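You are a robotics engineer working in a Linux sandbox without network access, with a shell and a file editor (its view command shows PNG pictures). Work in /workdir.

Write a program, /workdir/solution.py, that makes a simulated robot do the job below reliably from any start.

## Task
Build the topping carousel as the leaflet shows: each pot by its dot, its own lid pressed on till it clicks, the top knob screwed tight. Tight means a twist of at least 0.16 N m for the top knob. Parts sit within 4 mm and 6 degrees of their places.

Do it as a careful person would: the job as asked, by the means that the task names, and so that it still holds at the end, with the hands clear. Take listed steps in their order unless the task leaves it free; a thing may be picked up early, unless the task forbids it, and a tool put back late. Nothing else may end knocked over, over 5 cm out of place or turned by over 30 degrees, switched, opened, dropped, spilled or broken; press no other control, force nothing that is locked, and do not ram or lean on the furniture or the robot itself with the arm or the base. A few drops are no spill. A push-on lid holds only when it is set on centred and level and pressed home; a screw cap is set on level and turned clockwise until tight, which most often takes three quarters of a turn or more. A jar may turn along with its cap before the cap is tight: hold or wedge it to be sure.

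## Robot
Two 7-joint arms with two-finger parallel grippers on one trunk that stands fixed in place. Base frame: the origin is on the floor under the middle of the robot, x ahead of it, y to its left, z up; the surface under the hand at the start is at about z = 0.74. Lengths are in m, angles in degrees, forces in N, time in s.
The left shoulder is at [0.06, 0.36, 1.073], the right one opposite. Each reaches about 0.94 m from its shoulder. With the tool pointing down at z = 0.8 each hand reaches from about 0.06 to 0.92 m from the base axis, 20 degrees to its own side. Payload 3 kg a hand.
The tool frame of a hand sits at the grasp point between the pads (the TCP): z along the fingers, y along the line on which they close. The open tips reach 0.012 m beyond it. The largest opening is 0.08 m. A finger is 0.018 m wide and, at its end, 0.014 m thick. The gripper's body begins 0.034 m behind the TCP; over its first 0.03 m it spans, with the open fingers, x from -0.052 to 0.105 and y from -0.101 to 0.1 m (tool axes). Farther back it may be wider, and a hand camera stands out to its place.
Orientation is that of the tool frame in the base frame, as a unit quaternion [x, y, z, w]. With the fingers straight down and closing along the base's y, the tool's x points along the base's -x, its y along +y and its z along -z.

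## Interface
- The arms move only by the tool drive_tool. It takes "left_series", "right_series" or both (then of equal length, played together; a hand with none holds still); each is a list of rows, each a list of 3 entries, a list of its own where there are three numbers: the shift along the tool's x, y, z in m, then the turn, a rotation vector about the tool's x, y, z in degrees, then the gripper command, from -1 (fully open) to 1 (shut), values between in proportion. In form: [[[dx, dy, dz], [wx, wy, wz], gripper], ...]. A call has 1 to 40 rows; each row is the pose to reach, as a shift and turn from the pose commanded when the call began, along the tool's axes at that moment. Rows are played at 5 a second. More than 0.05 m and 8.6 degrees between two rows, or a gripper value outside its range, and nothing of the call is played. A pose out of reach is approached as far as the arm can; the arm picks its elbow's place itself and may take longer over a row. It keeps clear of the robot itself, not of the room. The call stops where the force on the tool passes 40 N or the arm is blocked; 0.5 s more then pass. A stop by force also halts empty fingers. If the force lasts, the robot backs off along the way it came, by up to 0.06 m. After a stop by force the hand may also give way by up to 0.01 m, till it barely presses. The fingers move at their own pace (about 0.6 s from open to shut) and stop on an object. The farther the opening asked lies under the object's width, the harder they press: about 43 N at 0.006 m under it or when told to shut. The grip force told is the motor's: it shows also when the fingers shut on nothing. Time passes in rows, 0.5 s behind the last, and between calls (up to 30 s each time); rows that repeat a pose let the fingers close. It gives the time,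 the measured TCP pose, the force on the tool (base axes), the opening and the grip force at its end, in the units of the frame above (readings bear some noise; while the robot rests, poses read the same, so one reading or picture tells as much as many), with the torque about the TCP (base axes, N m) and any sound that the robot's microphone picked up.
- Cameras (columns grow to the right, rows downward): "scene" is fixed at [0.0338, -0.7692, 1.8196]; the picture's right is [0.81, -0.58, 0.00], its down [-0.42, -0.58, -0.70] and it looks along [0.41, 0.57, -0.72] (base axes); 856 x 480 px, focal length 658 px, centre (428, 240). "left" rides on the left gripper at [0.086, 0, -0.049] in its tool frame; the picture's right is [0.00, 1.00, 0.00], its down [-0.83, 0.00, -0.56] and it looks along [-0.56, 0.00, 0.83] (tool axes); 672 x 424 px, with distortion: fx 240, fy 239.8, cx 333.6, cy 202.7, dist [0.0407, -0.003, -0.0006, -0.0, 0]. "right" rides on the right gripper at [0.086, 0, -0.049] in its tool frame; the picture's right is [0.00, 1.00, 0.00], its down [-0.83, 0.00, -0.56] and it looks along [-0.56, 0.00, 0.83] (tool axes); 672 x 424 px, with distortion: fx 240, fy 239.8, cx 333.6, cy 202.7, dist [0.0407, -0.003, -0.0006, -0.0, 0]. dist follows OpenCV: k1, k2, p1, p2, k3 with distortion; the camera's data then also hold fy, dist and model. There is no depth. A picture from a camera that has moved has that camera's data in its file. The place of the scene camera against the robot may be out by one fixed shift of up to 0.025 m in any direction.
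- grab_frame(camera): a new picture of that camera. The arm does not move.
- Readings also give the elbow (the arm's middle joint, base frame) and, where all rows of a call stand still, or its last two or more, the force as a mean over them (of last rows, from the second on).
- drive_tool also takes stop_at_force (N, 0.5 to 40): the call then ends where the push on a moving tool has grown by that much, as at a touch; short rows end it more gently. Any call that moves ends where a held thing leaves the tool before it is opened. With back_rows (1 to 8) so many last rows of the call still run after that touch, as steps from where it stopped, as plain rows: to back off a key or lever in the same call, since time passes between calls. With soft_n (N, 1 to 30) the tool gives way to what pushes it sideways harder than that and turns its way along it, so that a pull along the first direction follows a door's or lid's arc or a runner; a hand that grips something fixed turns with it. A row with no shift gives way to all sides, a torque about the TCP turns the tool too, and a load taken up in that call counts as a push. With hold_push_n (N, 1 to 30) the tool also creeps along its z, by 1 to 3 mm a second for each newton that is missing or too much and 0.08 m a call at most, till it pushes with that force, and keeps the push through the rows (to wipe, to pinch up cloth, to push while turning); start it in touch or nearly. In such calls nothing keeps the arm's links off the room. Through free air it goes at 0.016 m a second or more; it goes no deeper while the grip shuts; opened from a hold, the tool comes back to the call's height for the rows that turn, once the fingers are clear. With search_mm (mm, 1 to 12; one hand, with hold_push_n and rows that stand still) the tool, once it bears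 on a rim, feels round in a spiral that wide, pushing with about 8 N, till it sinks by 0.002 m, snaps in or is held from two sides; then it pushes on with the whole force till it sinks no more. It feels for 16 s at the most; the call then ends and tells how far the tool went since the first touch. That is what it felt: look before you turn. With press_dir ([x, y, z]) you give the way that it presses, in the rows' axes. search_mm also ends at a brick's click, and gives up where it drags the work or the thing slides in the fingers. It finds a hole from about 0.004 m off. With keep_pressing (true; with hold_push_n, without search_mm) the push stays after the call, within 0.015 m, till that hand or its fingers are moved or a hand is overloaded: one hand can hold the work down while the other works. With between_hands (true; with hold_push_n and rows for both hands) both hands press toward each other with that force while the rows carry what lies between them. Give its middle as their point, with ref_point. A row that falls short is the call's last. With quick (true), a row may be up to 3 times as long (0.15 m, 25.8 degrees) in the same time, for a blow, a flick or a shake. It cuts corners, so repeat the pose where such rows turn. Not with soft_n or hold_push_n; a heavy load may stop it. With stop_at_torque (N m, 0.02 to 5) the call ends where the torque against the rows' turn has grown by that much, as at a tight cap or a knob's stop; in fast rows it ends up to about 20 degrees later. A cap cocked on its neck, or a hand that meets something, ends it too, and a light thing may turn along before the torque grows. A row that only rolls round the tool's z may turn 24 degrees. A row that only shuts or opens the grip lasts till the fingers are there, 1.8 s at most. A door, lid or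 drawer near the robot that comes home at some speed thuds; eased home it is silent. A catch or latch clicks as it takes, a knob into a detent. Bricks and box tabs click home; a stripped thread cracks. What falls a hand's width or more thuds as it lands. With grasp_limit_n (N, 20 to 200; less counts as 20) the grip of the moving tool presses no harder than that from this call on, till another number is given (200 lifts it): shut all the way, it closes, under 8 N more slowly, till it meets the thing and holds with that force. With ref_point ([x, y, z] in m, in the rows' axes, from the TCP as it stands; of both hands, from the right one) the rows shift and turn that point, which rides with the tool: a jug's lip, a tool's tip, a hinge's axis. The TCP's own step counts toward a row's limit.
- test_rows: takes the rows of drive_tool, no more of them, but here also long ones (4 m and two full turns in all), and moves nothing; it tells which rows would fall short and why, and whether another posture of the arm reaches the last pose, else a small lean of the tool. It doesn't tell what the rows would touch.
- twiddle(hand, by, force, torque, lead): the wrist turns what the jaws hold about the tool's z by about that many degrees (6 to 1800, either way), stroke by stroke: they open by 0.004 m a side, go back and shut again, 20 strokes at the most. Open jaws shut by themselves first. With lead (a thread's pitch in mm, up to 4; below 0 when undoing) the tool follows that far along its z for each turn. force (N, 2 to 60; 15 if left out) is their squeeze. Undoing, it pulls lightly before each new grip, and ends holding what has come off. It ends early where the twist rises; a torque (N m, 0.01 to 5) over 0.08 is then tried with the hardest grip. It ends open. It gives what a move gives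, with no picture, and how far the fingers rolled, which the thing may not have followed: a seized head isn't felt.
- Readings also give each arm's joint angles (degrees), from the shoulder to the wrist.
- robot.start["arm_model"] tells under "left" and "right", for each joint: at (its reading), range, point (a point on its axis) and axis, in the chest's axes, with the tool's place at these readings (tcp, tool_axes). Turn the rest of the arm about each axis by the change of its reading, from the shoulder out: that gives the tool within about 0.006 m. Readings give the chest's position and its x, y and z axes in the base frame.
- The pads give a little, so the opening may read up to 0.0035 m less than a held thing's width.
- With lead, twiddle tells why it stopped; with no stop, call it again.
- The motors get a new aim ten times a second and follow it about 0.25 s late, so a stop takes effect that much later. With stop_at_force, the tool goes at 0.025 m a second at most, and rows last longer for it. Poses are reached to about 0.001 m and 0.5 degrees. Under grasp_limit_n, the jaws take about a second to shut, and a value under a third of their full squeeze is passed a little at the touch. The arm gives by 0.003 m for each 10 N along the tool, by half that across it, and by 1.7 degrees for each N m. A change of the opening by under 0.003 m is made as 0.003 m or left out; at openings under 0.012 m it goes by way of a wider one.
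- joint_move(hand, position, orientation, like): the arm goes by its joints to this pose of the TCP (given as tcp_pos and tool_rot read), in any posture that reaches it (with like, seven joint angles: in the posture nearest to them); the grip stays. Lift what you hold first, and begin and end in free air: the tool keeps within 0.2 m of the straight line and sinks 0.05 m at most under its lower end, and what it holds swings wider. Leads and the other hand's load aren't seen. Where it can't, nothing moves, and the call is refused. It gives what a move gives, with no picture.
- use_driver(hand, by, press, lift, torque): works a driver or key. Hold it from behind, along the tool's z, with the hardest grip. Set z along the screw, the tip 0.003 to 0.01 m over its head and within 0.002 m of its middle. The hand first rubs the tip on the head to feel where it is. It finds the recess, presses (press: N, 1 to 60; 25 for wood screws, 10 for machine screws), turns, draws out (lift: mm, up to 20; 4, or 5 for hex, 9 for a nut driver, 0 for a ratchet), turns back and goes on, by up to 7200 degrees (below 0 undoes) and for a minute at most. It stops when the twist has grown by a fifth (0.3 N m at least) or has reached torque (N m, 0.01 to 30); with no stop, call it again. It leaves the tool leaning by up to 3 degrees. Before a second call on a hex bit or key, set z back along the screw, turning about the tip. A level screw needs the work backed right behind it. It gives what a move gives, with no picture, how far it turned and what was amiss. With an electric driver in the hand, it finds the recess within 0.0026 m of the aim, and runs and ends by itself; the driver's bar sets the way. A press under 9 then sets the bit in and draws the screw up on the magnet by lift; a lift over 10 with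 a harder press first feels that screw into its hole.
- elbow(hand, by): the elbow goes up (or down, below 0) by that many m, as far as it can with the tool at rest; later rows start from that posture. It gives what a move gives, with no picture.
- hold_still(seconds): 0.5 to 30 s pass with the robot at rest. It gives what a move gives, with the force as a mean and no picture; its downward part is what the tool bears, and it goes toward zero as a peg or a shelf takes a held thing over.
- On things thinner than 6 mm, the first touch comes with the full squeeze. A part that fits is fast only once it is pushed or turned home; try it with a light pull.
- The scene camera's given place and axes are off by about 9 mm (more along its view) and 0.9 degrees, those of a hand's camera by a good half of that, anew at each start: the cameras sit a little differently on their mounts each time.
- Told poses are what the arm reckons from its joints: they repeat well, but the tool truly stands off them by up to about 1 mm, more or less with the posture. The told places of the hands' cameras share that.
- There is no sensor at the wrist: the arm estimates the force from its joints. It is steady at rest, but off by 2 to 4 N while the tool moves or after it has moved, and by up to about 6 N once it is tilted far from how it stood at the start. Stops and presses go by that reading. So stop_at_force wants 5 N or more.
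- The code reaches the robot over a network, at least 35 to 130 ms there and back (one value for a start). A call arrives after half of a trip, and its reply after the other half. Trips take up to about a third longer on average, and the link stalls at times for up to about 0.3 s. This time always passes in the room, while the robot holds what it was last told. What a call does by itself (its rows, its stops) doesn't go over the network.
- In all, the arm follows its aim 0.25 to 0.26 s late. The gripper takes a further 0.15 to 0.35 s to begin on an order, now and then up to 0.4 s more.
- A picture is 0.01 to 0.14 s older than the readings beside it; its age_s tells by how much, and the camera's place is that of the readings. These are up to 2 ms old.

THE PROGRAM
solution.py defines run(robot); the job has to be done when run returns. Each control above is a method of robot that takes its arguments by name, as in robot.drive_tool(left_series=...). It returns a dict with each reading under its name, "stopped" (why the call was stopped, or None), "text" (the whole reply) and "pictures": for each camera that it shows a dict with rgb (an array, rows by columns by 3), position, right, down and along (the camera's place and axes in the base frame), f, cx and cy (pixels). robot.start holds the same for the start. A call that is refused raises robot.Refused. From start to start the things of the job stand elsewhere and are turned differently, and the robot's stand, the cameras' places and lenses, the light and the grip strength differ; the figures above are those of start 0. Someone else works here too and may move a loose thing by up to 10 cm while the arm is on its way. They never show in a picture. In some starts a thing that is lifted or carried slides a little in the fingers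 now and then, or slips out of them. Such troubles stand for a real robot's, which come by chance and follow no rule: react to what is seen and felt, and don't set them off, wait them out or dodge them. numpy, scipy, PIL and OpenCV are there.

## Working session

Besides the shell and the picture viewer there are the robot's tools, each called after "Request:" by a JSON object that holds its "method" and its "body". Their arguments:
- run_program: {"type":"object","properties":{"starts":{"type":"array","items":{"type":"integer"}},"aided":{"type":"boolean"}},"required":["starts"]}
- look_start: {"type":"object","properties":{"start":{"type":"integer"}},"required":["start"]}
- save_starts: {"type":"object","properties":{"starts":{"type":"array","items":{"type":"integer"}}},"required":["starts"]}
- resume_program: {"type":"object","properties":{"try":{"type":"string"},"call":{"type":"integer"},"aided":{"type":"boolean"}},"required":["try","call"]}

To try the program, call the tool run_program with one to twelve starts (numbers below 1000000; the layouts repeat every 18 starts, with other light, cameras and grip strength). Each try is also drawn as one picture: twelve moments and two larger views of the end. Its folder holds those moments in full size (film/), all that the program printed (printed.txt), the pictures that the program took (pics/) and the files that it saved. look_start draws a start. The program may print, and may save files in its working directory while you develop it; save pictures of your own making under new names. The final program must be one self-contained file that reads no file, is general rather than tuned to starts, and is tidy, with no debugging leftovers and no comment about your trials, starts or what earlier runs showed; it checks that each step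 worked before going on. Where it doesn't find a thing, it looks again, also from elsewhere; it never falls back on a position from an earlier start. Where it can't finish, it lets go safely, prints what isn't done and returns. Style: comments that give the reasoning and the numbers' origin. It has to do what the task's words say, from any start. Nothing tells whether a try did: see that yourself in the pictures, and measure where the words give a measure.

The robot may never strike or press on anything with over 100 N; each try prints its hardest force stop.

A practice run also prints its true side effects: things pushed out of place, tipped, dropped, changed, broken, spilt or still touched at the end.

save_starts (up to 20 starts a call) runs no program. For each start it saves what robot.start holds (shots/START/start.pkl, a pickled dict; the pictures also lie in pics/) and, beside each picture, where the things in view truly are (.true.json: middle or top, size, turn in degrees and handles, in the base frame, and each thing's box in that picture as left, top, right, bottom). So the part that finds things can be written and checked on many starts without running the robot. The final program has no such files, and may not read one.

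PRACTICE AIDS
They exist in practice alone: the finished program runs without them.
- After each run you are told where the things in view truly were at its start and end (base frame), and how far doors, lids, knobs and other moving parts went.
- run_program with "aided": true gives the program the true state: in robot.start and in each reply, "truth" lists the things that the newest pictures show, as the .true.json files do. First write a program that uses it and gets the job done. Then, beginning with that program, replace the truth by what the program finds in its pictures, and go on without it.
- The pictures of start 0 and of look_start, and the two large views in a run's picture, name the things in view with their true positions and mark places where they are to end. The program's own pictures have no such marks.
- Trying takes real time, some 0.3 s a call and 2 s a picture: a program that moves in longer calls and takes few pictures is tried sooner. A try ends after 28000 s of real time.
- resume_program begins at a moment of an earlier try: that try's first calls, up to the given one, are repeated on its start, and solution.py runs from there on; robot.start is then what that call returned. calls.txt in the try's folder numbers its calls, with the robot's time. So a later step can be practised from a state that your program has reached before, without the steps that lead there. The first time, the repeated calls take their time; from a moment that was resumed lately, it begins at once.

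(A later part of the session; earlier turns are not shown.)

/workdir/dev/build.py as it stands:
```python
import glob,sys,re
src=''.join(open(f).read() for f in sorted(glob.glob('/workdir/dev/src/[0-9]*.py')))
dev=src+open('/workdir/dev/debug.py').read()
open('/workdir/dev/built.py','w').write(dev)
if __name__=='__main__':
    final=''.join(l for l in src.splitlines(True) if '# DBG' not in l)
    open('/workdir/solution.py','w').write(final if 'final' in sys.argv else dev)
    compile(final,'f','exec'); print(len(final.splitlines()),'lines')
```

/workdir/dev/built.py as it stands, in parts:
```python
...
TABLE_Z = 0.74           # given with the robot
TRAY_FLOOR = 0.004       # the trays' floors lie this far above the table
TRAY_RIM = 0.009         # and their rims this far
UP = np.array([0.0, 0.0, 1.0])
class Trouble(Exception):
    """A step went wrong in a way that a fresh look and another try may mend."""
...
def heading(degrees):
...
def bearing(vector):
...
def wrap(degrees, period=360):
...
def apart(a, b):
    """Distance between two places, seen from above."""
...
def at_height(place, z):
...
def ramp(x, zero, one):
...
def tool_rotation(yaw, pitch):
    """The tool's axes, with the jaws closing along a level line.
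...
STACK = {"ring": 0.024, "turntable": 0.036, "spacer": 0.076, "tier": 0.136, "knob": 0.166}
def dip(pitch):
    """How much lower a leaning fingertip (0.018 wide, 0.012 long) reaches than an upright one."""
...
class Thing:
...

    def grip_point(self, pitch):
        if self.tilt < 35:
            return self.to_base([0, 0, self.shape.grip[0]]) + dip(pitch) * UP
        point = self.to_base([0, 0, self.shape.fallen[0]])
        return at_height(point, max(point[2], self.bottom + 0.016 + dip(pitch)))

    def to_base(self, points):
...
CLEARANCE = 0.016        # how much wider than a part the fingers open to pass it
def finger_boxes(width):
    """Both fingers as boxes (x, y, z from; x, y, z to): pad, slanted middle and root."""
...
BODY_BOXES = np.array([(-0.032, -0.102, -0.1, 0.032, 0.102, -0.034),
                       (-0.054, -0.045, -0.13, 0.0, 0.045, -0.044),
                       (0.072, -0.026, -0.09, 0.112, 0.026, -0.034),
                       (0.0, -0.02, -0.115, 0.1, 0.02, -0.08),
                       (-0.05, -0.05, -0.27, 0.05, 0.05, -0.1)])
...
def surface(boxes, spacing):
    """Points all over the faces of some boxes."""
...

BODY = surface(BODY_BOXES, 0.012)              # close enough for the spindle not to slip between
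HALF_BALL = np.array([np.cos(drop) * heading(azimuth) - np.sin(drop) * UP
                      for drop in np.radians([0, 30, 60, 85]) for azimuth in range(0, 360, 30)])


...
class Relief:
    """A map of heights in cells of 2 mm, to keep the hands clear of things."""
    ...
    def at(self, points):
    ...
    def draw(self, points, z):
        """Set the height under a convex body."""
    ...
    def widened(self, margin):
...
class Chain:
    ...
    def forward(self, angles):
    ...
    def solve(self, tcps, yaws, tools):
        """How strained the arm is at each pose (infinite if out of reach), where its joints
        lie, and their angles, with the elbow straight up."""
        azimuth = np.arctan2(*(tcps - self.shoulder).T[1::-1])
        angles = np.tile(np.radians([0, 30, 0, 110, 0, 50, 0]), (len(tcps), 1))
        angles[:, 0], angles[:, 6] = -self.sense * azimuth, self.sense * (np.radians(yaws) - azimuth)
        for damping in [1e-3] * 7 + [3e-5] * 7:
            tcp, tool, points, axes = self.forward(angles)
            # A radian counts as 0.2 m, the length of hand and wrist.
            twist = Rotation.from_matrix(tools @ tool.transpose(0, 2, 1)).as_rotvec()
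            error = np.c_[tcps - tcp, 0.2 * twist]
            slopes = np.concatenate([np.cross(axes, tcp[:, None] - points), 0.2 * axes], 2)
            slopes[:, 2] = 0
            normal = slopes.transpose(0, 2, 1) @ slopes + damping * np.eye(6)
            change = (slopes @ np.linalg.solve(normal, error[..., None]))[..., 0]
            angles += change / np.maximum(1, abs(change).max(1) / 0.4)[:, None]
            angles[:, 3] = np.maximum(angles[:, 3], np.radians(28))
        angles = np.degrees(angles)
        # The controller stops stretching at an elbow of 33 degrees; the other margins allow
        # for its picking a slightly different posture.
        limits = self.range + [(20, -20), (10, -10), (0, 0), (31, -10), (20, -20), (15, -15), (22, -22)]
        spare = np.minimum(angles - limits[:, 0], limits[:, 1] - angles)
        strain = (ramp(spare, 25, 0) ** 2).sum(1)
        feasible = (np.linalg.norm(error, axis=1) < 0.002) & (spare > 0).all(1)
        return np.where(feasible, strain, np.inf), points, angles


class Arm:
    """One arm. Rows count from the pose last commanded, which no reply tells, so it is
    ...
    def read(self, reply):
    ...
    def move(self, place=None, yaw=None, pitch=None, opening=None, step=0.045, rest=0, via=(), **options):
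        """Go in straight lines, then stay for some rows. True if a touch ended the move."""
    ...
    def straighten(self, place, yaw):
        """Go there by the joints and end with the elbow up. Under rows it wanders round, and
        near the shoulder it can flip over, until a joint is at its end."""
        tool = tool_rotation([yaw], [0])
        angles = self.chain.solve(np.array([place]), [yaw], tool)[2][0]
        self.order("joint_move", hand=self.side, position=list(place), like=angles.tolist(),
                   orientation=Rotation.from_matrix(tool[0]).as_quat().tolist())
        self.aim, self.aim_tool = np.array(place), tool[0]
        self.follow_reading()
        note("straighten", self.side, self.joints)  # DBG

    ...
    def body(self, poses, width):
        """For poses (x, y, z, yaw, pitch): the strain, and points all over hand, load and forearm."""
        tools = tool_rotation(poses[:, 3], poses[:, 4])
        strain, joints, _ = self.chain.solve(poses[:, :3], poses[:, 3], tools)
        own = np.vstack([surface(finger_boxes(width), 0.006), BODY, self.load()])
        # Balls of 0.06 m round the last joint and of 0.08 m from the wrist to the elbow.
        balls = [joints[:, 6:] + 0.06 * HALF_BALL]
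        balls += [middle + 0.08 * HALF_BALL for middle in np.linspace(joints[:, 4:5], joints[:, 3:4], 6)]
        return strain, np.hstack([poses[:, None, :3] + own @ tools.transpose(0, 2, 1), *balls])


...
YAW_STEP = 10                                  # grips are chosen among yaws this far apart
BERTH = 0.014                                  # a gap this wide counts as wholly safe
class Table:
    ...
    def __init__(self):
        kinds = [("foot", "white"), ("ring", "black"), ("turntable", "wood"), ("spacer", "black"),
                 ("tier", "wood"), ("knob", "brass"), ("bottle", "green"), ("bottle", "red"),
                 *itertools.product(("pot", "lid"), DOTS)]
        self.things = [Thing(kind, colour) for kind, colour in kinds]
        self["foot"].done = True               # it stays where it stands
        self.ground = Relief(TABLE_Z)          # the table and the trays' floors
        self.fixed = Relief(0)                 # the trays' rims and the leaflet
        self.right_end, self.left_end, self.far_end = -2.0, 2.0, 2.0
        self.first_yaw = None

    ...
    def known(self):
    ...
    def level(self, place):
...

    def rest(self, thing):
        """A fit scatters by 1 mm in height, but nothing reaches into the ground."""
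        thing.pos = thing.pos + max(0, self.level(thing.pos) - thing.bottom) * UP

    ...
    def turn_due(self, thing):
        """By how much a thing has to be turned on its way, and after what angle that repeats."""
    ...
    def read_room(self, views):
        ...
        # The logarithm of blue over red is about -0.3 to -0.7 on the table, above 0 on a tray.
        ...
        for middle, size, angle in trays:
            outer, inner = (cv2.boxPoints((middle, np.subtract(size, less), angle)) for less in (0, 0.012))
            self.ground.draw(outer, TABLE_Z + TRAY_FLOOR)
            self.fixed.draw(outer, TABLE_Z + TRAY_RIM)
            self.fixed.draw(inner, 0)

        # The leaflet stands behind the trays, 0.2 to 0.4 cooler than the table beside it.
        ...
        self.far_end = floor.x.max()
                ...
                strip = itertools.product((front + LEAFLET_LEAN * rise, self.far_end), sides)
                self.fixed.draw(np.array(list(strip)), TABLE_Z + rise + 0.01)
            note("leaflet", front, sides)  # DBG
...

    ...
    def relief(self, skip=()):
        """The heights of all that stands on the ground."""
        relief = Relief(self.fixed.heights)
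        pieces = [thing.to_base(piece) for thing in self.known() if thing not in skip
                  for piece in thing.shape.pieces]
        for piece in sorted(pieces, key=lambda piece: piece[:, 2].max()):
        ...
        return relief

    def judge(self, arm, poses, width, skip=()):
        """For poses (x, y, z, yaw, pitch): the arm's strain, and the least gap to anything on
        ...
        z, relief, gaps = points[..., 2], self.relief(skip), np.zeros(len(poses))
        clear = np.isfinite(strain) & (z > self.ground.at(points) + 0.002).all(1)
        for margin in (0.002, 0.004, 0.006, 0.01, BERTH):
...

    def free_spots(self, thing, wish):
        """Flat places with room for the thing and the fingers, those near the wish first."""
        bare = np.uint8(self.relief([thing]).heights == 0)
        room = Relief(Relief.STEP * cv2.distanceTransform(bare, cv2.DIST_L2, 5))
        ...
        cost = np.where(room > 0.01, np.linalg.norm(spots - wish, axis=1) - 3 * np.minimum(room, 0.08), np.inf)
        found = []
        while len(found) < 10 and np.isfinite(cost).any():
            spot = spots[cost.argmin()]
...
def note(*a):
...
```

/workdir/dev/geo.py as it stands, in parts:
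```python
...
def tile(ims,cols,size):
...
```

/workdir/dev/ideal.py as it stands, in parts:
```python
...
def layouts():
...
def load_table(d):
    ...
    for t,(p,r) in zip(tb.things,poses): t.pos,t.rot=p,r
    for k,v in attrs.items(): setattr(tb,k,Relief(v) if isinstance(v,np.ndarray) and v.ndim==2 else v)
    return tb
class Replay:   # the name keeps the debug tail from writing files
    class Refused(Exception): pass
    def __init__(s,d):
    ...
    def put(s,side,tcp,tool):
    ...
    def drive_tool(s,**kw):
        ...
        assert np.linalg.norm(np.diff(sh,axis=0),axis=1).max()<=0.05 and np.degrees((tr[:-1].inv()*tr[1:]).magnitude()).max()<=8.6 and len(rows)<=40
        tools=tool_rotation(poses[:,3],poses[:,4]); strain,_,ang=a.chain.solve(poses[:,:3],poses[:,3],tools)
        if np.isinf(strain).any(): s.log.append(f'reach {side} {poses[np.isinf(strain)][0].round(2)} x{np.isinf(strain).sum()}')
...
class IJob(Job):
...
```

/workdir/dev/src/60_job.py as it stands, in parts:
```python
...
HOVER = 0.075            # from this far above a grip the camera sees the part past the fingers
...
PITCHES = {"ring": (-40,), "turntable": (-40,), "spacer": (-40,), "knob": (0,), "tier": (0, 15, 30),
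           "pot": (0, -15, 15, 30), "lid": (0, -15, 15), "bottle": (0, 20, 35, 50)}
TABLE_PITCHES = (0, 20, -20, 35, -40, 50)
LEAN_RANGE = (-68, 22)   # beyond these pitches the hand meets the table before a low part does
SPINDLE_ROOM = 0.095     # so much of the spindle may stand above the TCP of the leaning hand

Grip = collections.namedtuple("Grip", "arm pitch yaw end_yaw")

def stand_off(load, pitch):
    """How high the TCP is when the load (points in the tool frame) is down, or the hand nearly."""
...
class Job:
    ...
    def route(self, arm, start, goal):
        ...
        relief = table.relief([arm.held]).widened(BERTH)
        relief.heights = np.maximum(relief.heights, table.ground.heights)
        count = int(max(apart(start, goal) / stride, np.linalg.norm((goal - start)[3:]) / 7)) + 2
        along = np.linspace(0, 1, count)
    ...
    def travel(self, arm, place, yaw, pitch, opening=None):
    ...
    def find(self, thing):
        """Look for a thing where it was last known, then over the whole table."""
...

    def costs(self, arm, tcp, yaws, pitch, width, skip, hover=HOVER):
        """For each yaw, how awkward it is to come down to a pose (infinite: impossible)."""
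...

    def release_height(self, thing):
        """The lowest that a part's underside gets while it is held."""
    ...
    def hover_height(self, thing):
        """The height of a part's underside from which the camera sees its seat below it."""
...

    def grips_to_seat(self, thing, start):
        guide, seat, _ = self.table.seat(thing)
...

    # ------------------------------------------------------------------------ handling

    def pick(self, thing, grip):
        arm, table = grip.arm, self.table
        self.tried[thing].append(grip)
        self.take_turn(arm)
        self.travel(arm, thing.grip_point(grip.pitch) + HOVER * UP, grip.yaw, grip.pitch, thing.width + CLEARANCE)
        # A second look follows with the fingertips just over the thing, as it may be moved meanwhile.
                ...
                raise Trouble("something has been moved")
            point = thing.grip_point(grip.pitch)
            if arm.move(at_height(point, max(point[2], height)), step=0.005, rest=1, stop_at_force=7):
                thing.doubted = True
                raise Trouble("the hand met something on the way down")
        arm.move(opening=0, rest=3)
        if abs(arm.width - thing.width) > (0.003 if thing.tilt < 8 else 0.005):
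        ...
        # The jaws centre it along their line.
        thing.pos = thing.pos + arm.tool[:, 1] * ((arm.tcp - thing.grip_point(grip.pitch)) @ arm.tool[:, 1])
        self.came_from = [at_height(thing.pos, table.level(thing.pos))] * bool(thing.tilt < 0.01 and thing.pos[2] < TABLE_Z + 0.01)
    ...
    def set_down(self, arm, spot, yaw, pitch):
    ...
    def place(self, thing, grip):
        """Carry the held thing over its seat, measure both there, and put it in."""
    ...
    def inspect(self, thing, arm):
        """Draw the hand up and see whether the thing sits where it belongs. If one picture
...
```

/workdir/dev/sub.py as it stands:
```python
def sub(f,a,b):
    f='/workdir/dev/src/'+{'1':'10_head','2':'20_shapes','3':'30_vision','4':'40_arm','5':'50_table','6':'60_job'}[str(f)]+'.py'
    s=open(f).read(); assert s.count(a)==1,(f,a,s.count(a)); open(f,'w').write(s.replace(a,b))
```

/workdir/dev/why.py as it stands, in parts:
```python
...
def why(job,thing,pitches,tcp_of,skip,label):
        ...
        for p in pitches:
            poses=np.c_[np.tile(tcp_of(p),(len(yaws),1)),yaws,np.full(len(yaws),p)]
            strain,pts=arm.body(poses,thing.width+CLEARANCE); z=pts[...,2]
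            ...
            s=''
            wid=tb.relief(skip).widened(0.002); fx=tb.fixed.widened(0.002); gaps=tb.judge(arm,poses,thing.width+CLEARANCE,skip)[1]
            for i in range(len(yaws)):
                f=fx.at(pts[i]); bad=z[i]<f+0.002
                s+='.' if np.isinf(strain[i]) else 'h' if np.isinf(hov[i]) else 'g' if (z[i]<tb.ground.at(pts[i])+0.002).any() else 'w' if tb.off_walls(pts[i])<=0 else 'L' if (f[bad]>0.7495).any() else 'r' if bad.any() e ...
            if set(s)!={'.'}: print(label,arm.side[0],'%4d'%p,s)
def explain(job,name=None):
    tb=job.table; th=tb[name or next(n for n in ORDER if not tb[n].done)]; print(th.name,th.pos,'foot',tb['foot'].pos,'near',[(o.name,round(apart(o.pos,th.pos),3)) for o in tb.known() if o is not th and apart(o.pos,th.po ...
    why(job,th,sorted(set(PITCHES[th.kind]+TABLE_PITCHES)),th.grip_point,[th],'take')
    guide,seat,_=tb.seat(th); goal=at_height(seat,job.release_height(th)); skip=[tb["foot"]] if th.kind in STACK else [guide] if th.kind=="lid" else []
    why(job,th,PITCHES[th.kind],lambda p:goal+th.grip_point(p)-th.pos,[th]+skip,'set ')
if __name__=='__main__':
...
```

```bash
cd /workdir/dev; python3 - <<'EOF'
from sub import sub
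# --- shapes: shallower grips
sub(2,'''    def grip_point(self, pitch):
        if self.tilt < 35:
            return self.to_base([0, 0, self.shape.grip[0]]) + dip(pitch) * UP
        point = self.to_base([0, 0, self.shape.fallen[0]])
        return at_height(point, max(point[2], self.bottom + 0.016 + dip(pitch)))
''','''    def grip_point(self, yaw, pitch, shallow):
        """Where the TCP goes. A shallow grip (up to 1) draws the hand back, to reach farther or
        to stay over a tray's rim, but leaves 0.005 m of the thing between the fingertips."""
        point = self.to_base([0, 0, (self.shape.grip if self.tilt < 35 else self.shape.fallen)[0]])
        if self.tilt < 35:
            point[2] += dip(pitch)
        else:
            point[2] = max(point[2], self.bottom + 0.016 + dip(pitch))
        leeway = np.clip(self.top + dip(pitch) - point[2] + 0.007, 0, 0.008 if self.tilt < 35 else 0.004)
        return point - shallow * leeway * tool_rotation(yaw, pitch)[..., 2]
''')
# --- arm: forearm
sub(3,'''BODY = surface(BODY_BOXES, 0.012)              # close enough for the spindle not to slip between
HALF_BALL = np.array([np.cos(drop) * heading(azimuth) - np.sin(drop) * UP
                      for drop in np.radians([0, 30, 60, 85]) for azimuth in range(0, 360, 30)])
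''','''# The points lie close enough for the spindle not to slip between them.
BODY = surface(BODY_BOXES, 0.012)
# From the wrist's middle, with y along the sixth joint's axis and z towards the elbow.
FOREARM = surface(np.array([(-0.055, -0.12, -0.04, 0.055, 0.12, 0.2),
                            (-0.06, -0.08, 0.2, 0.06, 0.08, 0.32)]), 0.014)
HALF_BALL = np.array([np.cos(drop) * heading(azimuth) - np.sin(drop) * UP
                      for drop in np.radians([0, 30, 60, 85]) for azimuth in range(0, 360, 30)])
''')
sub(4,'''        """How strained the arm is at each pose (infinite if out of reach), where its joints
        lie, and their angles, with the elbow straight up."""''','''        """How strained the arm is at each pose (infinite if out of reach), and its joints'
        angles there, with the elbow straight up."""''')
sub(4,"return np.where(feasible, strain, np.inf), points, angles","return np.where(feasible, strain, np.inf), angles")
sub(4,"[yaw], tool)[2][0]","[yaw], tool)[1][0]")
sub(4,'''        strain, joints, _ = self.chain.solve(poses[:, :3], poses[:, 3], tools)
        own = np.vstack([surface(finger_boxes(width), 0.006), BODY, self.load()])
        # Balls of 0.06 m round the last joint and of 0.08 m from the wrist to the elbow.
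        balls = [joints[:, 6:] + 0.06 * HALF_BALL]
        balls += [middle + 0.08 * HALF_BALL for middle in np.linspace(joints[:, 4:5], joints[:, 3:4], 6)]
        return strain, np.hstack([poses[:, None, :3] + own @ tools.transpose(0, 2, 1), *balls])
''','''        strain, angles = self.chain.solve(poses[:, :3], poses[:, 3], tools)
        joints, axes = self.chain.forward(np.radians(angles))[2:]
        own = np.vstack([surface(finger_boxes(width), 0.006), BODY, self.load()])
        wrist = np.stack([np.cross(axes[:, 5], axes[:, 4]), axes[:, 5], axes[:, 4]], 1)
        return strain, np.hstack([poses[:, None, :3] + own @ tools.transpose(0, 2, 1),
                                  joints[:, 4:5] + FOREARM @ wrist, joints[:, 3:4] + 0.08 * HALF_BALL])
''')
# --- table: rims belong to the ground
sub(5,'''        self.fixed = Relief(0)                 # the trays' rims and the leaflet
''','''        self.rims, self.leaflet = Relief(0), Relief(0)
''')
sub(5,'''    def rest(self, thing):''','''    def footing(self, points):
        """How low the fingers may go."""
        return np.maximum(self.ground.at(points), self.rims.at(points)) + 0.0015

    def rest(self, thing):''')
sub(5,'''            outer, inner = (cv2.boxPoints((middle, np.subtract(size, less), angle)) for less in (0, 0.012))
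            self.ground.draw(outer, TABLE_Z + TRAY_FLOOR)
            self.fixed.draw(outer, TABLE_Z + TRAY_RIM)
            self.fixed.draw(inner, 0)
''','''            # A rim is 0.005 m wide, and its place is known to 0.003 m.
            for relief, more, z in ((self.ground, 0, TABLE_Z + TRAY_FLOOR),
                                    (self.rims, 0.006, TABLE_Z + TRAY_RIM), (self.rims, -0.016, 0)):
                relief.draw(cv2.boxPoints((middle, np.add(size, more), angle)), z)
''')
sub(5,"self.fixed.draw(np.array(list(strip))","self.leaflet.draw(np.array(list(strip))")
sub(5,'''        relief = Relief(self.fixed.heights)
        pieces = [thing.to_base(piece) for thing in self.known() if thing not in skip
                  for piece in thing.shape.pieces]''','''        relief, skip = Relief(self.leaflet.heights), [thing.name for thing in skip if thing]
        pieces = [thing.to_base(piece) for thing in self.known() if thing.name not in skip
                  for piece in thing.shape.pieces]''')
sub(5,"(z > self.ground.at(points) + 0.002).all(1)","(z > self.footing(points)).all(1)")
sub(5,"bare = np.uint8(self.relief([thing]).heights == 0)","bare = np.uint8(self.relief([thing]).heights + self.rims.heights == 0)")
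# --- job
sub(6,'''TABLE_PITCHES = (0, 20, -20, 35, -40, 50)
''','''TABLE_PITCHES = (0, 20, -20, 30, -35, 42, -48)
''')
sub(6,'"bottle": (0, 20, 35, 50)}','"bottle": (0, 20, 30, 42)}')
sub(6,'"arm pitch yaw end_yaw"','"arm yaw pitch shallow end_yaw"')
sub(6,'''        relief.heights = np.maximum(relief.heights, table.ground.heights)
''','''        relief.heights = np.max([relief.heights, table.ground.heights, table.rims.heights], 0)
''')
s=open('src/60_job.py').read()
a=s.index('    def costs(self'); b=s.index('    def release_height')
s=s[:a]+'''    def costs(self, arm, tcps, yaws, pitch, width, skip, hover=HOVER):
        """For each yaw, how awkward it is to come down to a pose (infinite: impossible)."""
        poses = np.c_[tcps + np.zeros((len(yaws), 3)), yaws, np.full(len(yaws), pitch)]
        strain, gaps = self.table.judge(arm, poses, width + CLEARANCE, skip)
        strain += arm.chain.solve(poses[:, :3] + hover * UP, yaws, tool_rotation(yaws, pitch))[0]
        return 0.75 * strain + np.where(gaps > 0, 6 * ramp(gaps, BERTH, 0) ** 2, np.inf)

    def taking(self, thing, arm, yaws, pitch, shallow):
        """The costs of taking a thing. Grips like those that have failed on it cost more."""
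        foot = self.table["foot"]
        skip = [thing, foot] if apart(foot.pos, thing.pos) < 0.01 else [thing]
        shyness = sum(ramp(abs(yaws - grip.yaw), 50, 0) for grip in self.tried[thing.name]
                      if (grip.arm, grip.pitch) == (arm, pitch))
        return (self.costs(arm, thing.grip_point(yaws, pitch, shallow), yaws, pitch, thing.width, skip)
                + shyness + 2 * shallow)

    def best_grip(self, thing, goal, pitches, shallows=(0,), turn=(0, YAW_STEP), hover=HOVER, skip=()):
        """The best way to take a thing and set it down at goal with one hand, if there is any."""
        yaws, foot = np.arange(-230.0, 231, YAW_STEP), self.table["foot"]
        end_yaws = yaws + wrap(turn[0], YAW_STEP)
        turns = end_yaws - yaws[:, None]
        turning = np.where(abs(wrap(turns - turn[0], turn[1])) < 1, abs(turns) / 400, np.inf)
        # Round the spindle, the camera should face the middle: it then sees the whole turntable.
        if 0.03 < apart(foot.pos, goal) < 0.1:
            turning += 0.7 * (1 - np.cos(np.radians(end_yaws - bearing(foot.pos - goal))))
        least, best = np.inf, None
        for shallow, (rank, pitch), arm in itertools.product(shallows, enumerate(pitches), self.arms):
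            if 2 * shallow + 0.7 * rank > least:
                continue
            taking = self.taking(thing, arm, yaws, pitch, shallow)
            if np.isinf(taking).all():
                continue
            tcps = thing.put(goal, np.eye(3)).grip_point(end_yaws, pitch, shallow)
            setting = self.costs(arm, tcps, end_yaws, pitch, thing.width, [thing, *skip], hover)
            total = taking[:, None] + setting + turning + 0.7 * rank + 0.3 * arm.parked
            if total.min() < least:
                first, last = np.unravel_index(total.argmin(), total.shape)
                least, best = total.min(), Grip(arm, yaws[first], pitch, shallow, end_yaws[last])
        note("grip", thing.name, best and (round(float(least), 2), best.arm.side, *np.round(best[1:], 1).tolist()))  # DBG
        return best

'''+s[b:]
a=s.index('    def grips_to_seat'); b=s.index('    # ------------------------------------------------------------------------ handling')
s=s[:a]+'''    def grip_to_seat(self, thing):
        guide, seat, _ = self.table.seat(thing)
        goal = at_height(seat, self.release_height(thing))
        skip = [self.table["foot"]] if thing.kind in STACK else [guide] if thing.kind == "lid" else []
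        return self.best_grip(thing, goal, PITCHES[thing.kind], turn=self.table.turn_due(thing),
                              hover=self.hover_height(thing) - goal[2], skip=skip)

    def landing(self, arm, thing, load, yaw, pitch, spots):
        """The first spot where the hand can set a load down at this pitch, and the yaw for it."""
        yaws = yaw + np.arange(-180, 181, YAW_STEP)
        for spot in spots:
            tcp = spot + (stand_off(load, pitch) + 0.003) * UP
            cost = self.costs(arm, tcp, yaws, pitch, thing.width, [thing])
            if cost.min() < 5:
                return spot, yaws[np.argmin(cost + abs(yaws - yaw) / 200)]
        return None

    def move_aside(self, thing, away_from=()):
        """Set a thing on a free spot: away from some places, or else one from which it can go
        to its seat."""
        if not self.best_grip(thing, thing.pos, TABLE_PITCHES, SHALLOWS):
            return False
        middle = thing.pos[1] if away_from else (thing.pos[1] + self.table["foot"].pos[1]) / 2
        for spot in self.table.free_spots(thing, (0.45, middle), away_from):
            if away_from or self.grip_to_seat(thing.put(spot, thing.rot)):
                if grip := self.best_grip(thing, spot, TABLE_PITCHES, SHALLOWS):
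                    self.pick(thing, grip)
                    self.set_down(grip.arm, spot, grip.end_yaw, grip.pitch)
                    return True
        return False

    def stand_up(self, thing, away_from=()):
        """Grip a fallen or leaning thing across its axis and turn it upright by pitching the hand.

        The hand pitches through 90 degrees at the most, so a thing that lies on its head
        goes onto its side first; one that is hemmed in is first moved as it lies.
        """
        axis, options = thing.rot[:, 2], []
        yaws = wrap(bearing(axis), YAW_STEP) + np.arange(-230, 231, YAW_STEP)
        yaws = np.array([yaw for yaw in yaws if abs(axis @ heading(yaw + 90)) < 0.2])
        # A thing rights itself from well within the lean at which it would topple.
        play = 0.6 * np.degrees(np.arctan2(thing.shape.profile[0, 0], thing.shape.height / 2))
        for arm, pitch, shallow in itertools.product(self.arms, (LEAN_RANGE[1], 10, -5, -20, -45), SHALLOWS):
            for yaw, cost in zip(yaws, self.taking(thing, arm, yaws, pitch, shallow)):
                lean = np.degrees(np.arctan2(axis @ heading(yaw), axis[2]))
                cost += 15 * abs(axis @ heading(yaw + 90))
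                for aim in (0, -90, 90, 180):
                    wanted = pitch + wrap(lean - aim)
                    miss = abs(wanted - np.clip(wanted, *LEAN_RANGE))
                    if np.isfinite(cost) and miss < (12 if aim else play):
                        options.append((cost + abs(aim) / 15 + miss / 10 + abs(wanted) / 100,
                                        Grip(arm, yaw, pitch, shallow, None), np.clip(wanted, *LEAN_RANGE)))
        spots = self.table.free_spots(thing, (0.5, thing.pos[1]), away_from)
        for _, grip, end_pitch in sorted(options, key=lambda entry: entry[0])[:12]:
            load = (thing.to_base(thing.shape.skin) - thing.grip_point(*grip[1:4])) @ tool_rotation(*grip[1:3])
            if landing := self.landing(grip.arm, thing, load, grip.yaw, end_pitch, spots):
                note("stand up", thing.name, grip.arm.side, grip[1:], end_pitch, landing, _)  # DBG
                self.pick(thing, grip)
                self.set_down(grip.arm, *landing, end_pitch)
                return True
        return False

    def make_room(self, thing):
        """Move the loose neighbour that most likely keeps the hands from a thing or its seat."""
        places = thing.pos, self.table.seat(thing)[1]
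        near = [(min(apart(other.pos, place) for place in places) - other.top + TABLE_Z, other)
                for other in self.table.known() if not other.done and other is not thing]
        for gap, other in sorted(near, key=lambda entry: entry[0]):
            if gap < 0.1 and (self.stand_up if other.tilt > 8 else self.move_aside)(other, places):
                return
        raise Trouble("no hand could get at it")

    def advance(self, thing):
        """Take a part one step nearer to its seat: upright, then within one hand's reach, then home."""
        for other in self.table.known():
            self.table.rest(other)
        if thing.pos is None:
            self.find(thing)
            if thing.pos is None:
                raise Trouble("it is nowhere to be seen")
        elif thing.tilt > 8:
            if not self.stand_up(thing):
                self.make_room(thing)
        elif grip := self.grip_to_seat(thing):
            self.pick(thing, grip)
            self.place(thing, grip)
            self.inspect(thing, grip.arm)
        elif not self.move_aside(thing):
            self.make_room(thing)

'''+s[b:]
open('src/60_job.py','w').write(s)
sub(6,"LEAN_RANGE = (","SHALLOWS = (0, 0.6, 1)\nLEAN_RANGE = (")
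sub(6,"self.tried[thing].append(grip)","self.tried[thing.name].append(grip)")
sub(6,"self.travel(arm, thing.grip_point(grip.pitch) + HOVER * UP,","self.travel(arm, thing.grip_point(*grip[1:4]) + HOVER * UP,")
sub(6,'''            point = thing.grip_point(grip.pitch)
            if arm.move(at_height(point, max(point[2], height)), step=0.005, rest=1, stop_at_force=7):
                thing.doubted = True
                raise Trouble("the hand met something on the way down")
''','''            table.rest(thing)
            point = thing.grip_point(*grip[1:4])
            if arm.move(at_height(point, max(point[2], height)), step=0.005, rest=1, stop_at_force=7):
                if arm.tcp[2] > point[2] + 0.003:      # a touch any lower is a tray's rim
                    thing.doubted = True
                    raise Trouble("the hand met something on the way down")
                arm.move(arm.tcp + 0.0015 * UP)
''')
sub(6,"((arm.tcp - thing.grip_point(grip.pitch)) @ arm.tool[:, 1])","((arm.tcp - point) @ arm.tool[:, 1])")
sub(5,'''    def free_spots(self, thing, wish):''','''    def free_spots(self, thing, wish, away_from=()):''')
sub(5,'''        found = []
        while len(found) < 10''','''        for place in away_from:
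            cost[np.linalg.norm(spots - place[:2], axis=1) < 0.11 + thing.shape.height] = np.inf
        found = []
        while len(found) < 10''')
EOF
python3 - <<'EOF'
import re
s=open('/workdir/dev/ideal.py').read()
s=s.replace("""    for k,v in attrs.items(): setattr(tb,k,Relief(v) if isinstance(v,np.ndarray) and v.ndim==2 else v)
""","""    for k,v in attrs.items(): setattr(tb,k,Relief(v) if isinstance(v,np.ndarray) and v.ndim==2 else v)
    if 'fixed' in attrs:
        f=attrs['fixed']; tb.leaflet=Relief(f*(f>0.7495)); tb.rims=Relief(np.float32(f*(f<0.7495))).widened(0.002)
""").replace("strain,_,ang=","strain,ang=")
open('/workdir/dev/ideal.py','w').write(s)
s=open('/workdir/dev/why.py').read()
s=s.replace("np.tile(tcp_of(p),(len(yaws),1))","tcp_of(yaws,p)").replace("fx=tb.fixed.widened(0.002)","fx=tb.leaflet.widened(0.002)").replace("'L' if (f[bad]>0.7495).any() else 'r' if bad.any()","'L' if bad.any() else 'r' if (z[i]<tb.footing(pts[i])).any()").replace("tb.ground.at(pts[i])+0.002","tb.ground.at(pts[i])+0.0015")
s=s.replace("th.grip_point,[th],'take')","lambda y,p:th.grip_point(y,p,1),[th],'take')").replace("lambda p:goal+th.grip_point(p)-th.pos","lambda y,p:th.put(goal,np.eye(3)).grip_point(y,p,0)")
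open('/workdir/dev/why.py','w').write(s)
EOF
python3 build.py; (python3 ideal.py 0 1 2 3 4 5 6 7 8 > /tmp/a.txt 2>&1 & python3 ideal.py 9 10 11 12 13 14 15 16 17 > /tmp/b.txt 2>&1; wait); cat /tmp/a.txt /tmp/b.txt | cut -c1-330
```

```text
1770 lines
Still running in the background as job /tmp/bash_jobs.1000/dacacf6d6aef (pid 4361).
```

```bash
cat /tmp/a.txt /tmp/b.txt | cut -c1-330
```

```text
0 66s MISSING green lid extra {'ring': 1, 'yellow lid': 1, 'purple lid': 1} {'green lid: no hand could get at it'} 
1 45s MISSING green lid extra {} {'green lid: no hand could get at it'} ['reach left [ 0.85  0.21  0.79 24.04  0.  ] x1', 'reach left [  0.49   0.11   0.78 -40.    15.  ] x1']
2 66s MISSING green lid extra {'ring': 1, 'yellow lid': 1, 'purple lid': 1} {'green lid: no hand could get at it'} 
3 334s MISSING yellow lid extra {} {'yellow lid: no hand could get at it'} 
9 38s MISSING green lid extra {} {'green lid: no hand could get at it'} 
10 35s ok extra {'green lid': 1}  ['reach left [  0.48   0.07   0.78 -40.    15.  ] x2']
11 38s MISSING yellow lid extra {} {'yellow lid: no hand could get at it'} 
12 51s MISSING green lid extra {'ring': 1} {'green lid: no hand could get at it'} 
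13 69s MISSING green lid extra {'ring': 1, 'yellow lid': 1, 'purple lid': 1} {'green lid: no hand could get at it'} 
14 41s MISSING green lid extra {} {'green lid: no hand could get at it'} 
15 71s ok extra {'yellow lid': 1, 'purple lid': 1, 'green lid': 1}  
16 38s ok extra {'ring': 1, 'green lid': 1, 'knob': 1}  
17 83s MISSING green lid extra {'ring': 1, 'yellow lid': 1} {'green lid: no hand could get at it'} ['reach left [  0.49   0.09   0.78 -40.    15.  ] x2']
```

```bash
kill -- -$(cat /tmp/bash_jobs.1000/dacacf6d6aef/pid); cd /workdir/dev; python3 - <<'EOF'
from why import *
L=layouts()
for n,name in ((9,'green lid'),(11,'yellow lid')):
    job=IJob(L[n]); tb=job.table
    for t in tb.known(): tb.rest(t)
    th=tb[name]; print(th.pos,tb.level(th.pos),th.top, th.grip_point(0,0,1), th.grip_point(0,20,1),tb.rims.heights.max())
    why(job,th,(0,20),lambda y,p:th.grip_point(y,p,1),[th],'take')
    t0=time.process_time(); print(job.best_grip(th,th.pos,TABLE_PITCHES,SHALLOWS),time.process_time()-t0)
    print(tb.free_spots(th,(0.45,0)))
EOF
```

```text
[ 0.7686 -0.2062  0.744 ] 0.7440000176429749 0.7590000176430156 [ 0.7686 -0.2062  0.766 ] [ 0.7666 -0.2062  0.768 ] 0.749
take r    0 ...............gggggggggggggggggggggggggggg....
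take r   20 ..................gggggggggggggggggggwwww......
None 3.3712489169999995
[array([0.38, 0.  , 0.74]), array([0.38, 0.08, 0.74]), array([ 0.38, -0.08,  0.74]), array([0.4 , 0.16, 0.74]), array([ 0.38, -0.16,  0.74]), array([0.4 , 0.24, 0.74]), array([0.48, 0.16, 0.74]), array([ 0.38, -0.24,  0.74]), array([ 0.32, -0.04,  0.74]), array([0.32, 0.04, 0.74])]
[ 0.6044 -0.3571  0.74  ] 0.7400000095367432 0.7550000095368015 [ 0.6044 -0.3571  0.762 ] [ 0.6023 -0.3571  0.764 ] 0.749
take r    0 ..............gggggggggggggggggggggggggggg.....
take r   20 .....................gggggggggggggggggggggg....
None 3.121775381
[array([0.46, 0.14, 0.74]), array([ 0.38, -0.1 ,  0.74]), array([0.38, 0.16, 0.74]), array([0.44, 0.22, 0.74]), array([ 0.38, -0.18,  0.74]), array([0.52, 0.1 , 0.74]), array([0.34, 0.1 , 0.74]), array([0.38, 0.26, 0.74]), array([0.42, 0.08, 0.74]), array([ 0.52 , -0.02 ,  0.744])]
```

```bash
cd /workdir/dev; python3 - <<'EOF'
from sub import sub
sub(4,'''        wrist = np.stack([np.cross(axes[:, 5], axes[:, 4]), axes[:, 5], axes[:, 4]], 1)
''','''        back = axes[:, 4] * self.chain.sense
        wrist = np.stack([np.cross(axes[:, 5], back), axes[:, 5], back], 1)
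''')
sub(5,'''            clear[clear] = (z[clear] > relief.widened(margin).at(points[clear]) + margin).all(1)
            gaps[clear] = margin
''','''            if clear.any():
                clear[clear] = (z[clear] > relief.widened(margin).at(points[clear]) + margin).all(1)
                gaps[clear] = margin
''')
EOF
python3 - <<'EOF'
import sys; sys.path.insert(0,'/workdir/dev')
from ideal import *
R=Replay('/workdir/runs/020_start1')
for s in ('left','right'):
    c=Arm(R,s).chain; print(c.sense, c.axes[4]@(c.points[3]-c.points[4]))
EOF
(timeout 550 python3 ideal.py 0 1 2 3 4 5 6 7 8 > /tmp/a.txt 2>&1 & timeout 550 python3 ideal.py 9 10 11 12 13 14 15 16 17 > /tmp/b.txt 2>&1; wait); cat /tmp/a.txt /tmp/b.txt | cut -c1-330
```

```text
1.0 0.38397633926716196
-1.0 -0.3839879596654205
0 41s ok extra {'ring': 1, 'green lid': 1, 'red bottle': 1}  
1 41s ok extra {'green lid': 1, 'red lid': 1, 'spacer': 1, 'knob': 1}  ['reach left [ 0.85  0.21  0.79 24.04  0.  ] x1', 'reach left [  0.49   0.11   0.78 -40.    15.  ] x1']
2 30s ok extra {'ring': 1}  
3 39s ok extra {'red lid': 1, 'green bottle': 1}  ['reach right [  0.62   0.19   1.03 -30.     0.  ] x2', 'reach right [  0.62   0.19   1.02 -30.     0.  ] x3']
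4 28s ok extra {}  
5 29s ok extra {'knob': 1}  
6 38s ok extra {'green lid': 1, 'red lid': 1}  
7 53s MISSING knob extra {'green lid': 1, 'red lid': 1} {'knob: no hand could get at it'} 
8 36s ok extra {'green lid': 1, 'knob': 1}  
9 30s ok extra {'green lid': 1, 'knob': 1}  
10 31s ok extra {'green lid': 1}  ['reach left [  0.48   0.07   0.78 -40.    15.  ] x2']
11 33s ok extra {'green lid': 1}  ['reach left [  0.74  -0.07   0.77 -80.     0.  ] x1']
12 35s ok extra {'ring': 1}  
13 37s ok extra {'ring': 1, 'green lid': 1, 'knob': 1}  
14 31s ok extra {'green lid': 1}  
15 30s ok extra {'green lid': 1}  
16 39s ok extra {'ring': 1, 'green lid': 1, 'knob': 1}  
17 38s ok extra {'ring': 1, 'green lid': 1}  ['reach left [  0.49   0.09   0.78 -40.    15.  ] x2']
```

```bash
cd /workdir/dev; python3 - <<'EOF'
from why import *
L=layouts()
job=IJob(L[7]); tb=job.table
for t in tb.known(): tb.rest(t)
th=tb['knob']; print(th.pos,tb.left_end,tb.far_end)
why(job,th,(-62,-55,-48,-42,-35,20,25,30,35),lambda y,p:th.grip_point(y,p,1),[th],'take')
EOF
grep -h "leaflet\|room" ../runs/020_start7/notes.txt
```

```text
[0.8048 0.8443 0.74  ] 0.9660000000000015 0.9964
take l  -48 .........gg....................................
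take l  -42 .........LL....................................
 35   68.0 leaflet 0.836 [0.336 0.8  ]
 35   68.0 room -0.318 0.966 0.9964 [array([0.636, 0.02 , 0.332, 0.328]), array([0.646, 0.636, 0.308, 0.332])]
```

```bash
cd /workdir; python3 -c "
import cv2
im=cv2.imread('shots/7/pics/000_scene.png'); cv2.imwrite('dev/m.png',im)"
```

```text
(no output)
```

View /workdir/dev/m.png

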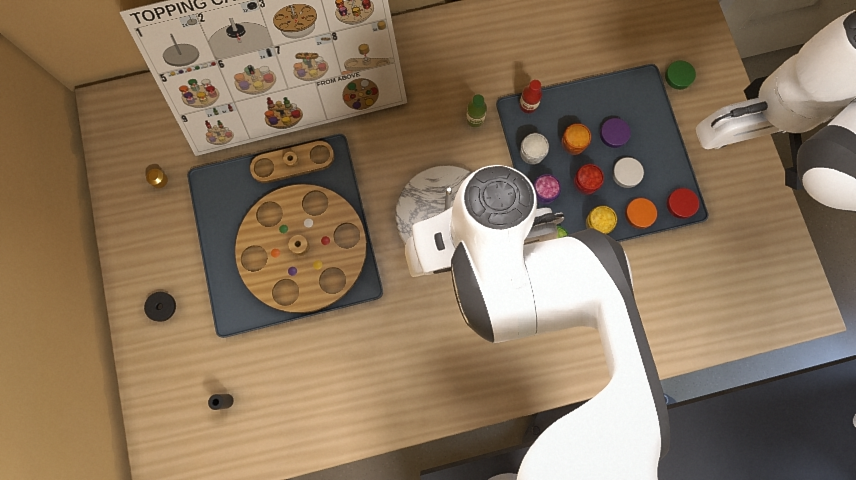

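```bash
cd /workdir/dev; python3 - <<'EOF'
from sub import sub
sub(4,'''        # The controller stops stretching at an elbow of 33 degrees; the other margins allow
        # for its picking a slightly different posture.
        limits = self.range + [(20, -20), (10, -10), (0, 0), (31, -10), (20, -20), (15, -15), (22, -22)]
        spare = np.minimum(angles - limits[:, 0], limits[:, 1] - angles)
        strain = (ramp(spare, 25, 0) ** 2).sum(1)
''','''        # The controller stops stretching 27 degrees short of the elbow's end. Elsewhere it may
        # pick a slightly different posture, so strain begins well before a joint's end.
        spare = np.minimum(angles - self.range[:, 0] - [8, 8, 0, 28, 8, 8, 8], self.range[:, 1] - angles - 8)
        strain = ([2.2, 1.2, 0, 1.2, 2.2, 1.6, 2.4] * ramp(spare, np.array([37, 27, 1, 28, 37, 32, 39]), 0) ** 2).sum(1)
''')
sub(4,'''        strain = ([2.2, 1.2, 0, 1.2, 2.2, 1.6, 2.4] * ramp(spare, np.array([37, 27, 1, 28, 37, 32, 39]), 0) ** 2).sum(1)
''','''        strain = (np.maximum([37, 27, 0, 28, 37, 32, 39] - spare, 0) ** 2).sum(1) / 25 ** 2
''')
sub(6,"tolls += 30 * np.isinf(strain) + 300","tolls += 30 * ramp(strain, 1, 5) + 300")
EOF
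python3 build.py;  (timeout 550 python3 ideal.py 7 1 3 > /tmp/a.txt 2>&1 & timeout 550 python3 ideal.py 10 11 17 > /tmp/b.txt 2>&1; wait); cat /tmp/a.txt /tmp/b.txt | cut -c1-330
```

```text
1771 lines
7 43s ok extra {'green lid': 1, 'red lid': 1, 'knob': 1}  
1 43s ok extra {'green lid': 1, 'red lid': 1, 'spacer': 1, 'knob': 1}  ['reach left [ 0.85  0.21  0.79 24.04  0.  ] x1', 'reach left [  0.49   0.11   0.78 -40.    15.  ] x1']
3 33s ok extra {'red lid': 1}  ['reach right [  0.62   0.19   1.03 -30.     0.  ] x2', 'reach right [  0.62   0.19   1.04 -30.     0.  ] x2']
10 38s ok extra {'green lid': 1}  ['reach left [  0.48   0.07   0.78 -40.    15.  ] x2']
11 34s ok extra {'green lid': 1}  ['reach left [  0.74  -0.07   0.77 -80.     0.  ] x1']
17 38s ok extra {'ring': 1, 'green lid': 1}  ['reach left [  0.49   0.09   0.78 -40.    15.  ] x2']
```

```bash
cd /workdir/dev; python3 - <<'EOF'
from ideal import *
R=Replay('/workdir/runs/020_start1'); c=Arm(R,'left').chain
P=np.array([[0.48,0.07,0.78,-40,15],[0.49,0.09,0.78,-40,15],[0.5,0.07,0.78,-40,15],[0.48,0.07,0.80,-40,15],[0.74,-0.07,0.77,-80,0],[0.735,-0.065,0.77,-80,0],[0.735,-0.065,0.80,-80,0]])
s,a=c.solve(P[:,:3],P[:,3],tool_rotation(P[:,3],P[:,4])); print(s,a.round(0))
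c=Arm(R,'right').chain
P=np.array([[0.62,0.19,1.03,-30,0],[0.62,0.19,0.99,-30,0]])
s,a=c.solve(P[:,:3],P[:,3],tool_rotation(P[:,3],P[:,4])); print(s,a.round(0))
EOF
```

```text
[   inf    inf 0.0717 0.0916    inf 1.2667 0.7444] [[ 30.  27.   0. 141. -24.  -4.  14.]
 [ 27.  27.   0. 141. -28.  -5.  15.]
 [ 39.  29.   0. 136.  38.   0. -39.]
 [ 40.  24.   0. 141.  31.   0. -31.]
 [ 32.  87.   0.  28.  -0.  73. -48.]
 [ 32.  77.   0.  37.  -0.  65. -48.]
 [ 32.  72.   0.  42.  -0.  66. -48.]]
[0.929  0.3508] [[44. 56.  0. 38. -0. 86. 74.]
 [44. 54.  0. 47. -0. 79. 74.]]
```

```bash
cd /workdir/dev; grep -h "out of reach" ../runs/01*/notes.txt | cut -c130-420 | head -5; python3 - <<'EOF'
from sub import sub
sub(4,'''        stopped, short = reply["stopped"], "out of reach" in reply["text"]
''','''        stopped = reply["stopped"]
        short = "out of reach" in reply["text"] and np.linalg.norm(self.tcp - poses[-1, :3]) > 0.003
''')
EOF
python3 build.py
```

```text
95 -72]  right hand out of reach, approached as far as the arm can: row 8 (row 8: the arm is stretched; short by 0.003 m and 7.0 degrees)

6 -73]  right hand out of reach, approached as far as the arm can: row 1 (row 1: the arm would meet the other arm; short by 0.007 m and 0.0 degrees)
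0  96 -73]  right hand out of reach, approached as far as the arm can: row 4 (row 4: the arm is stretched; short by 0.004 m and 9.0 degrees)

1772 lines
```

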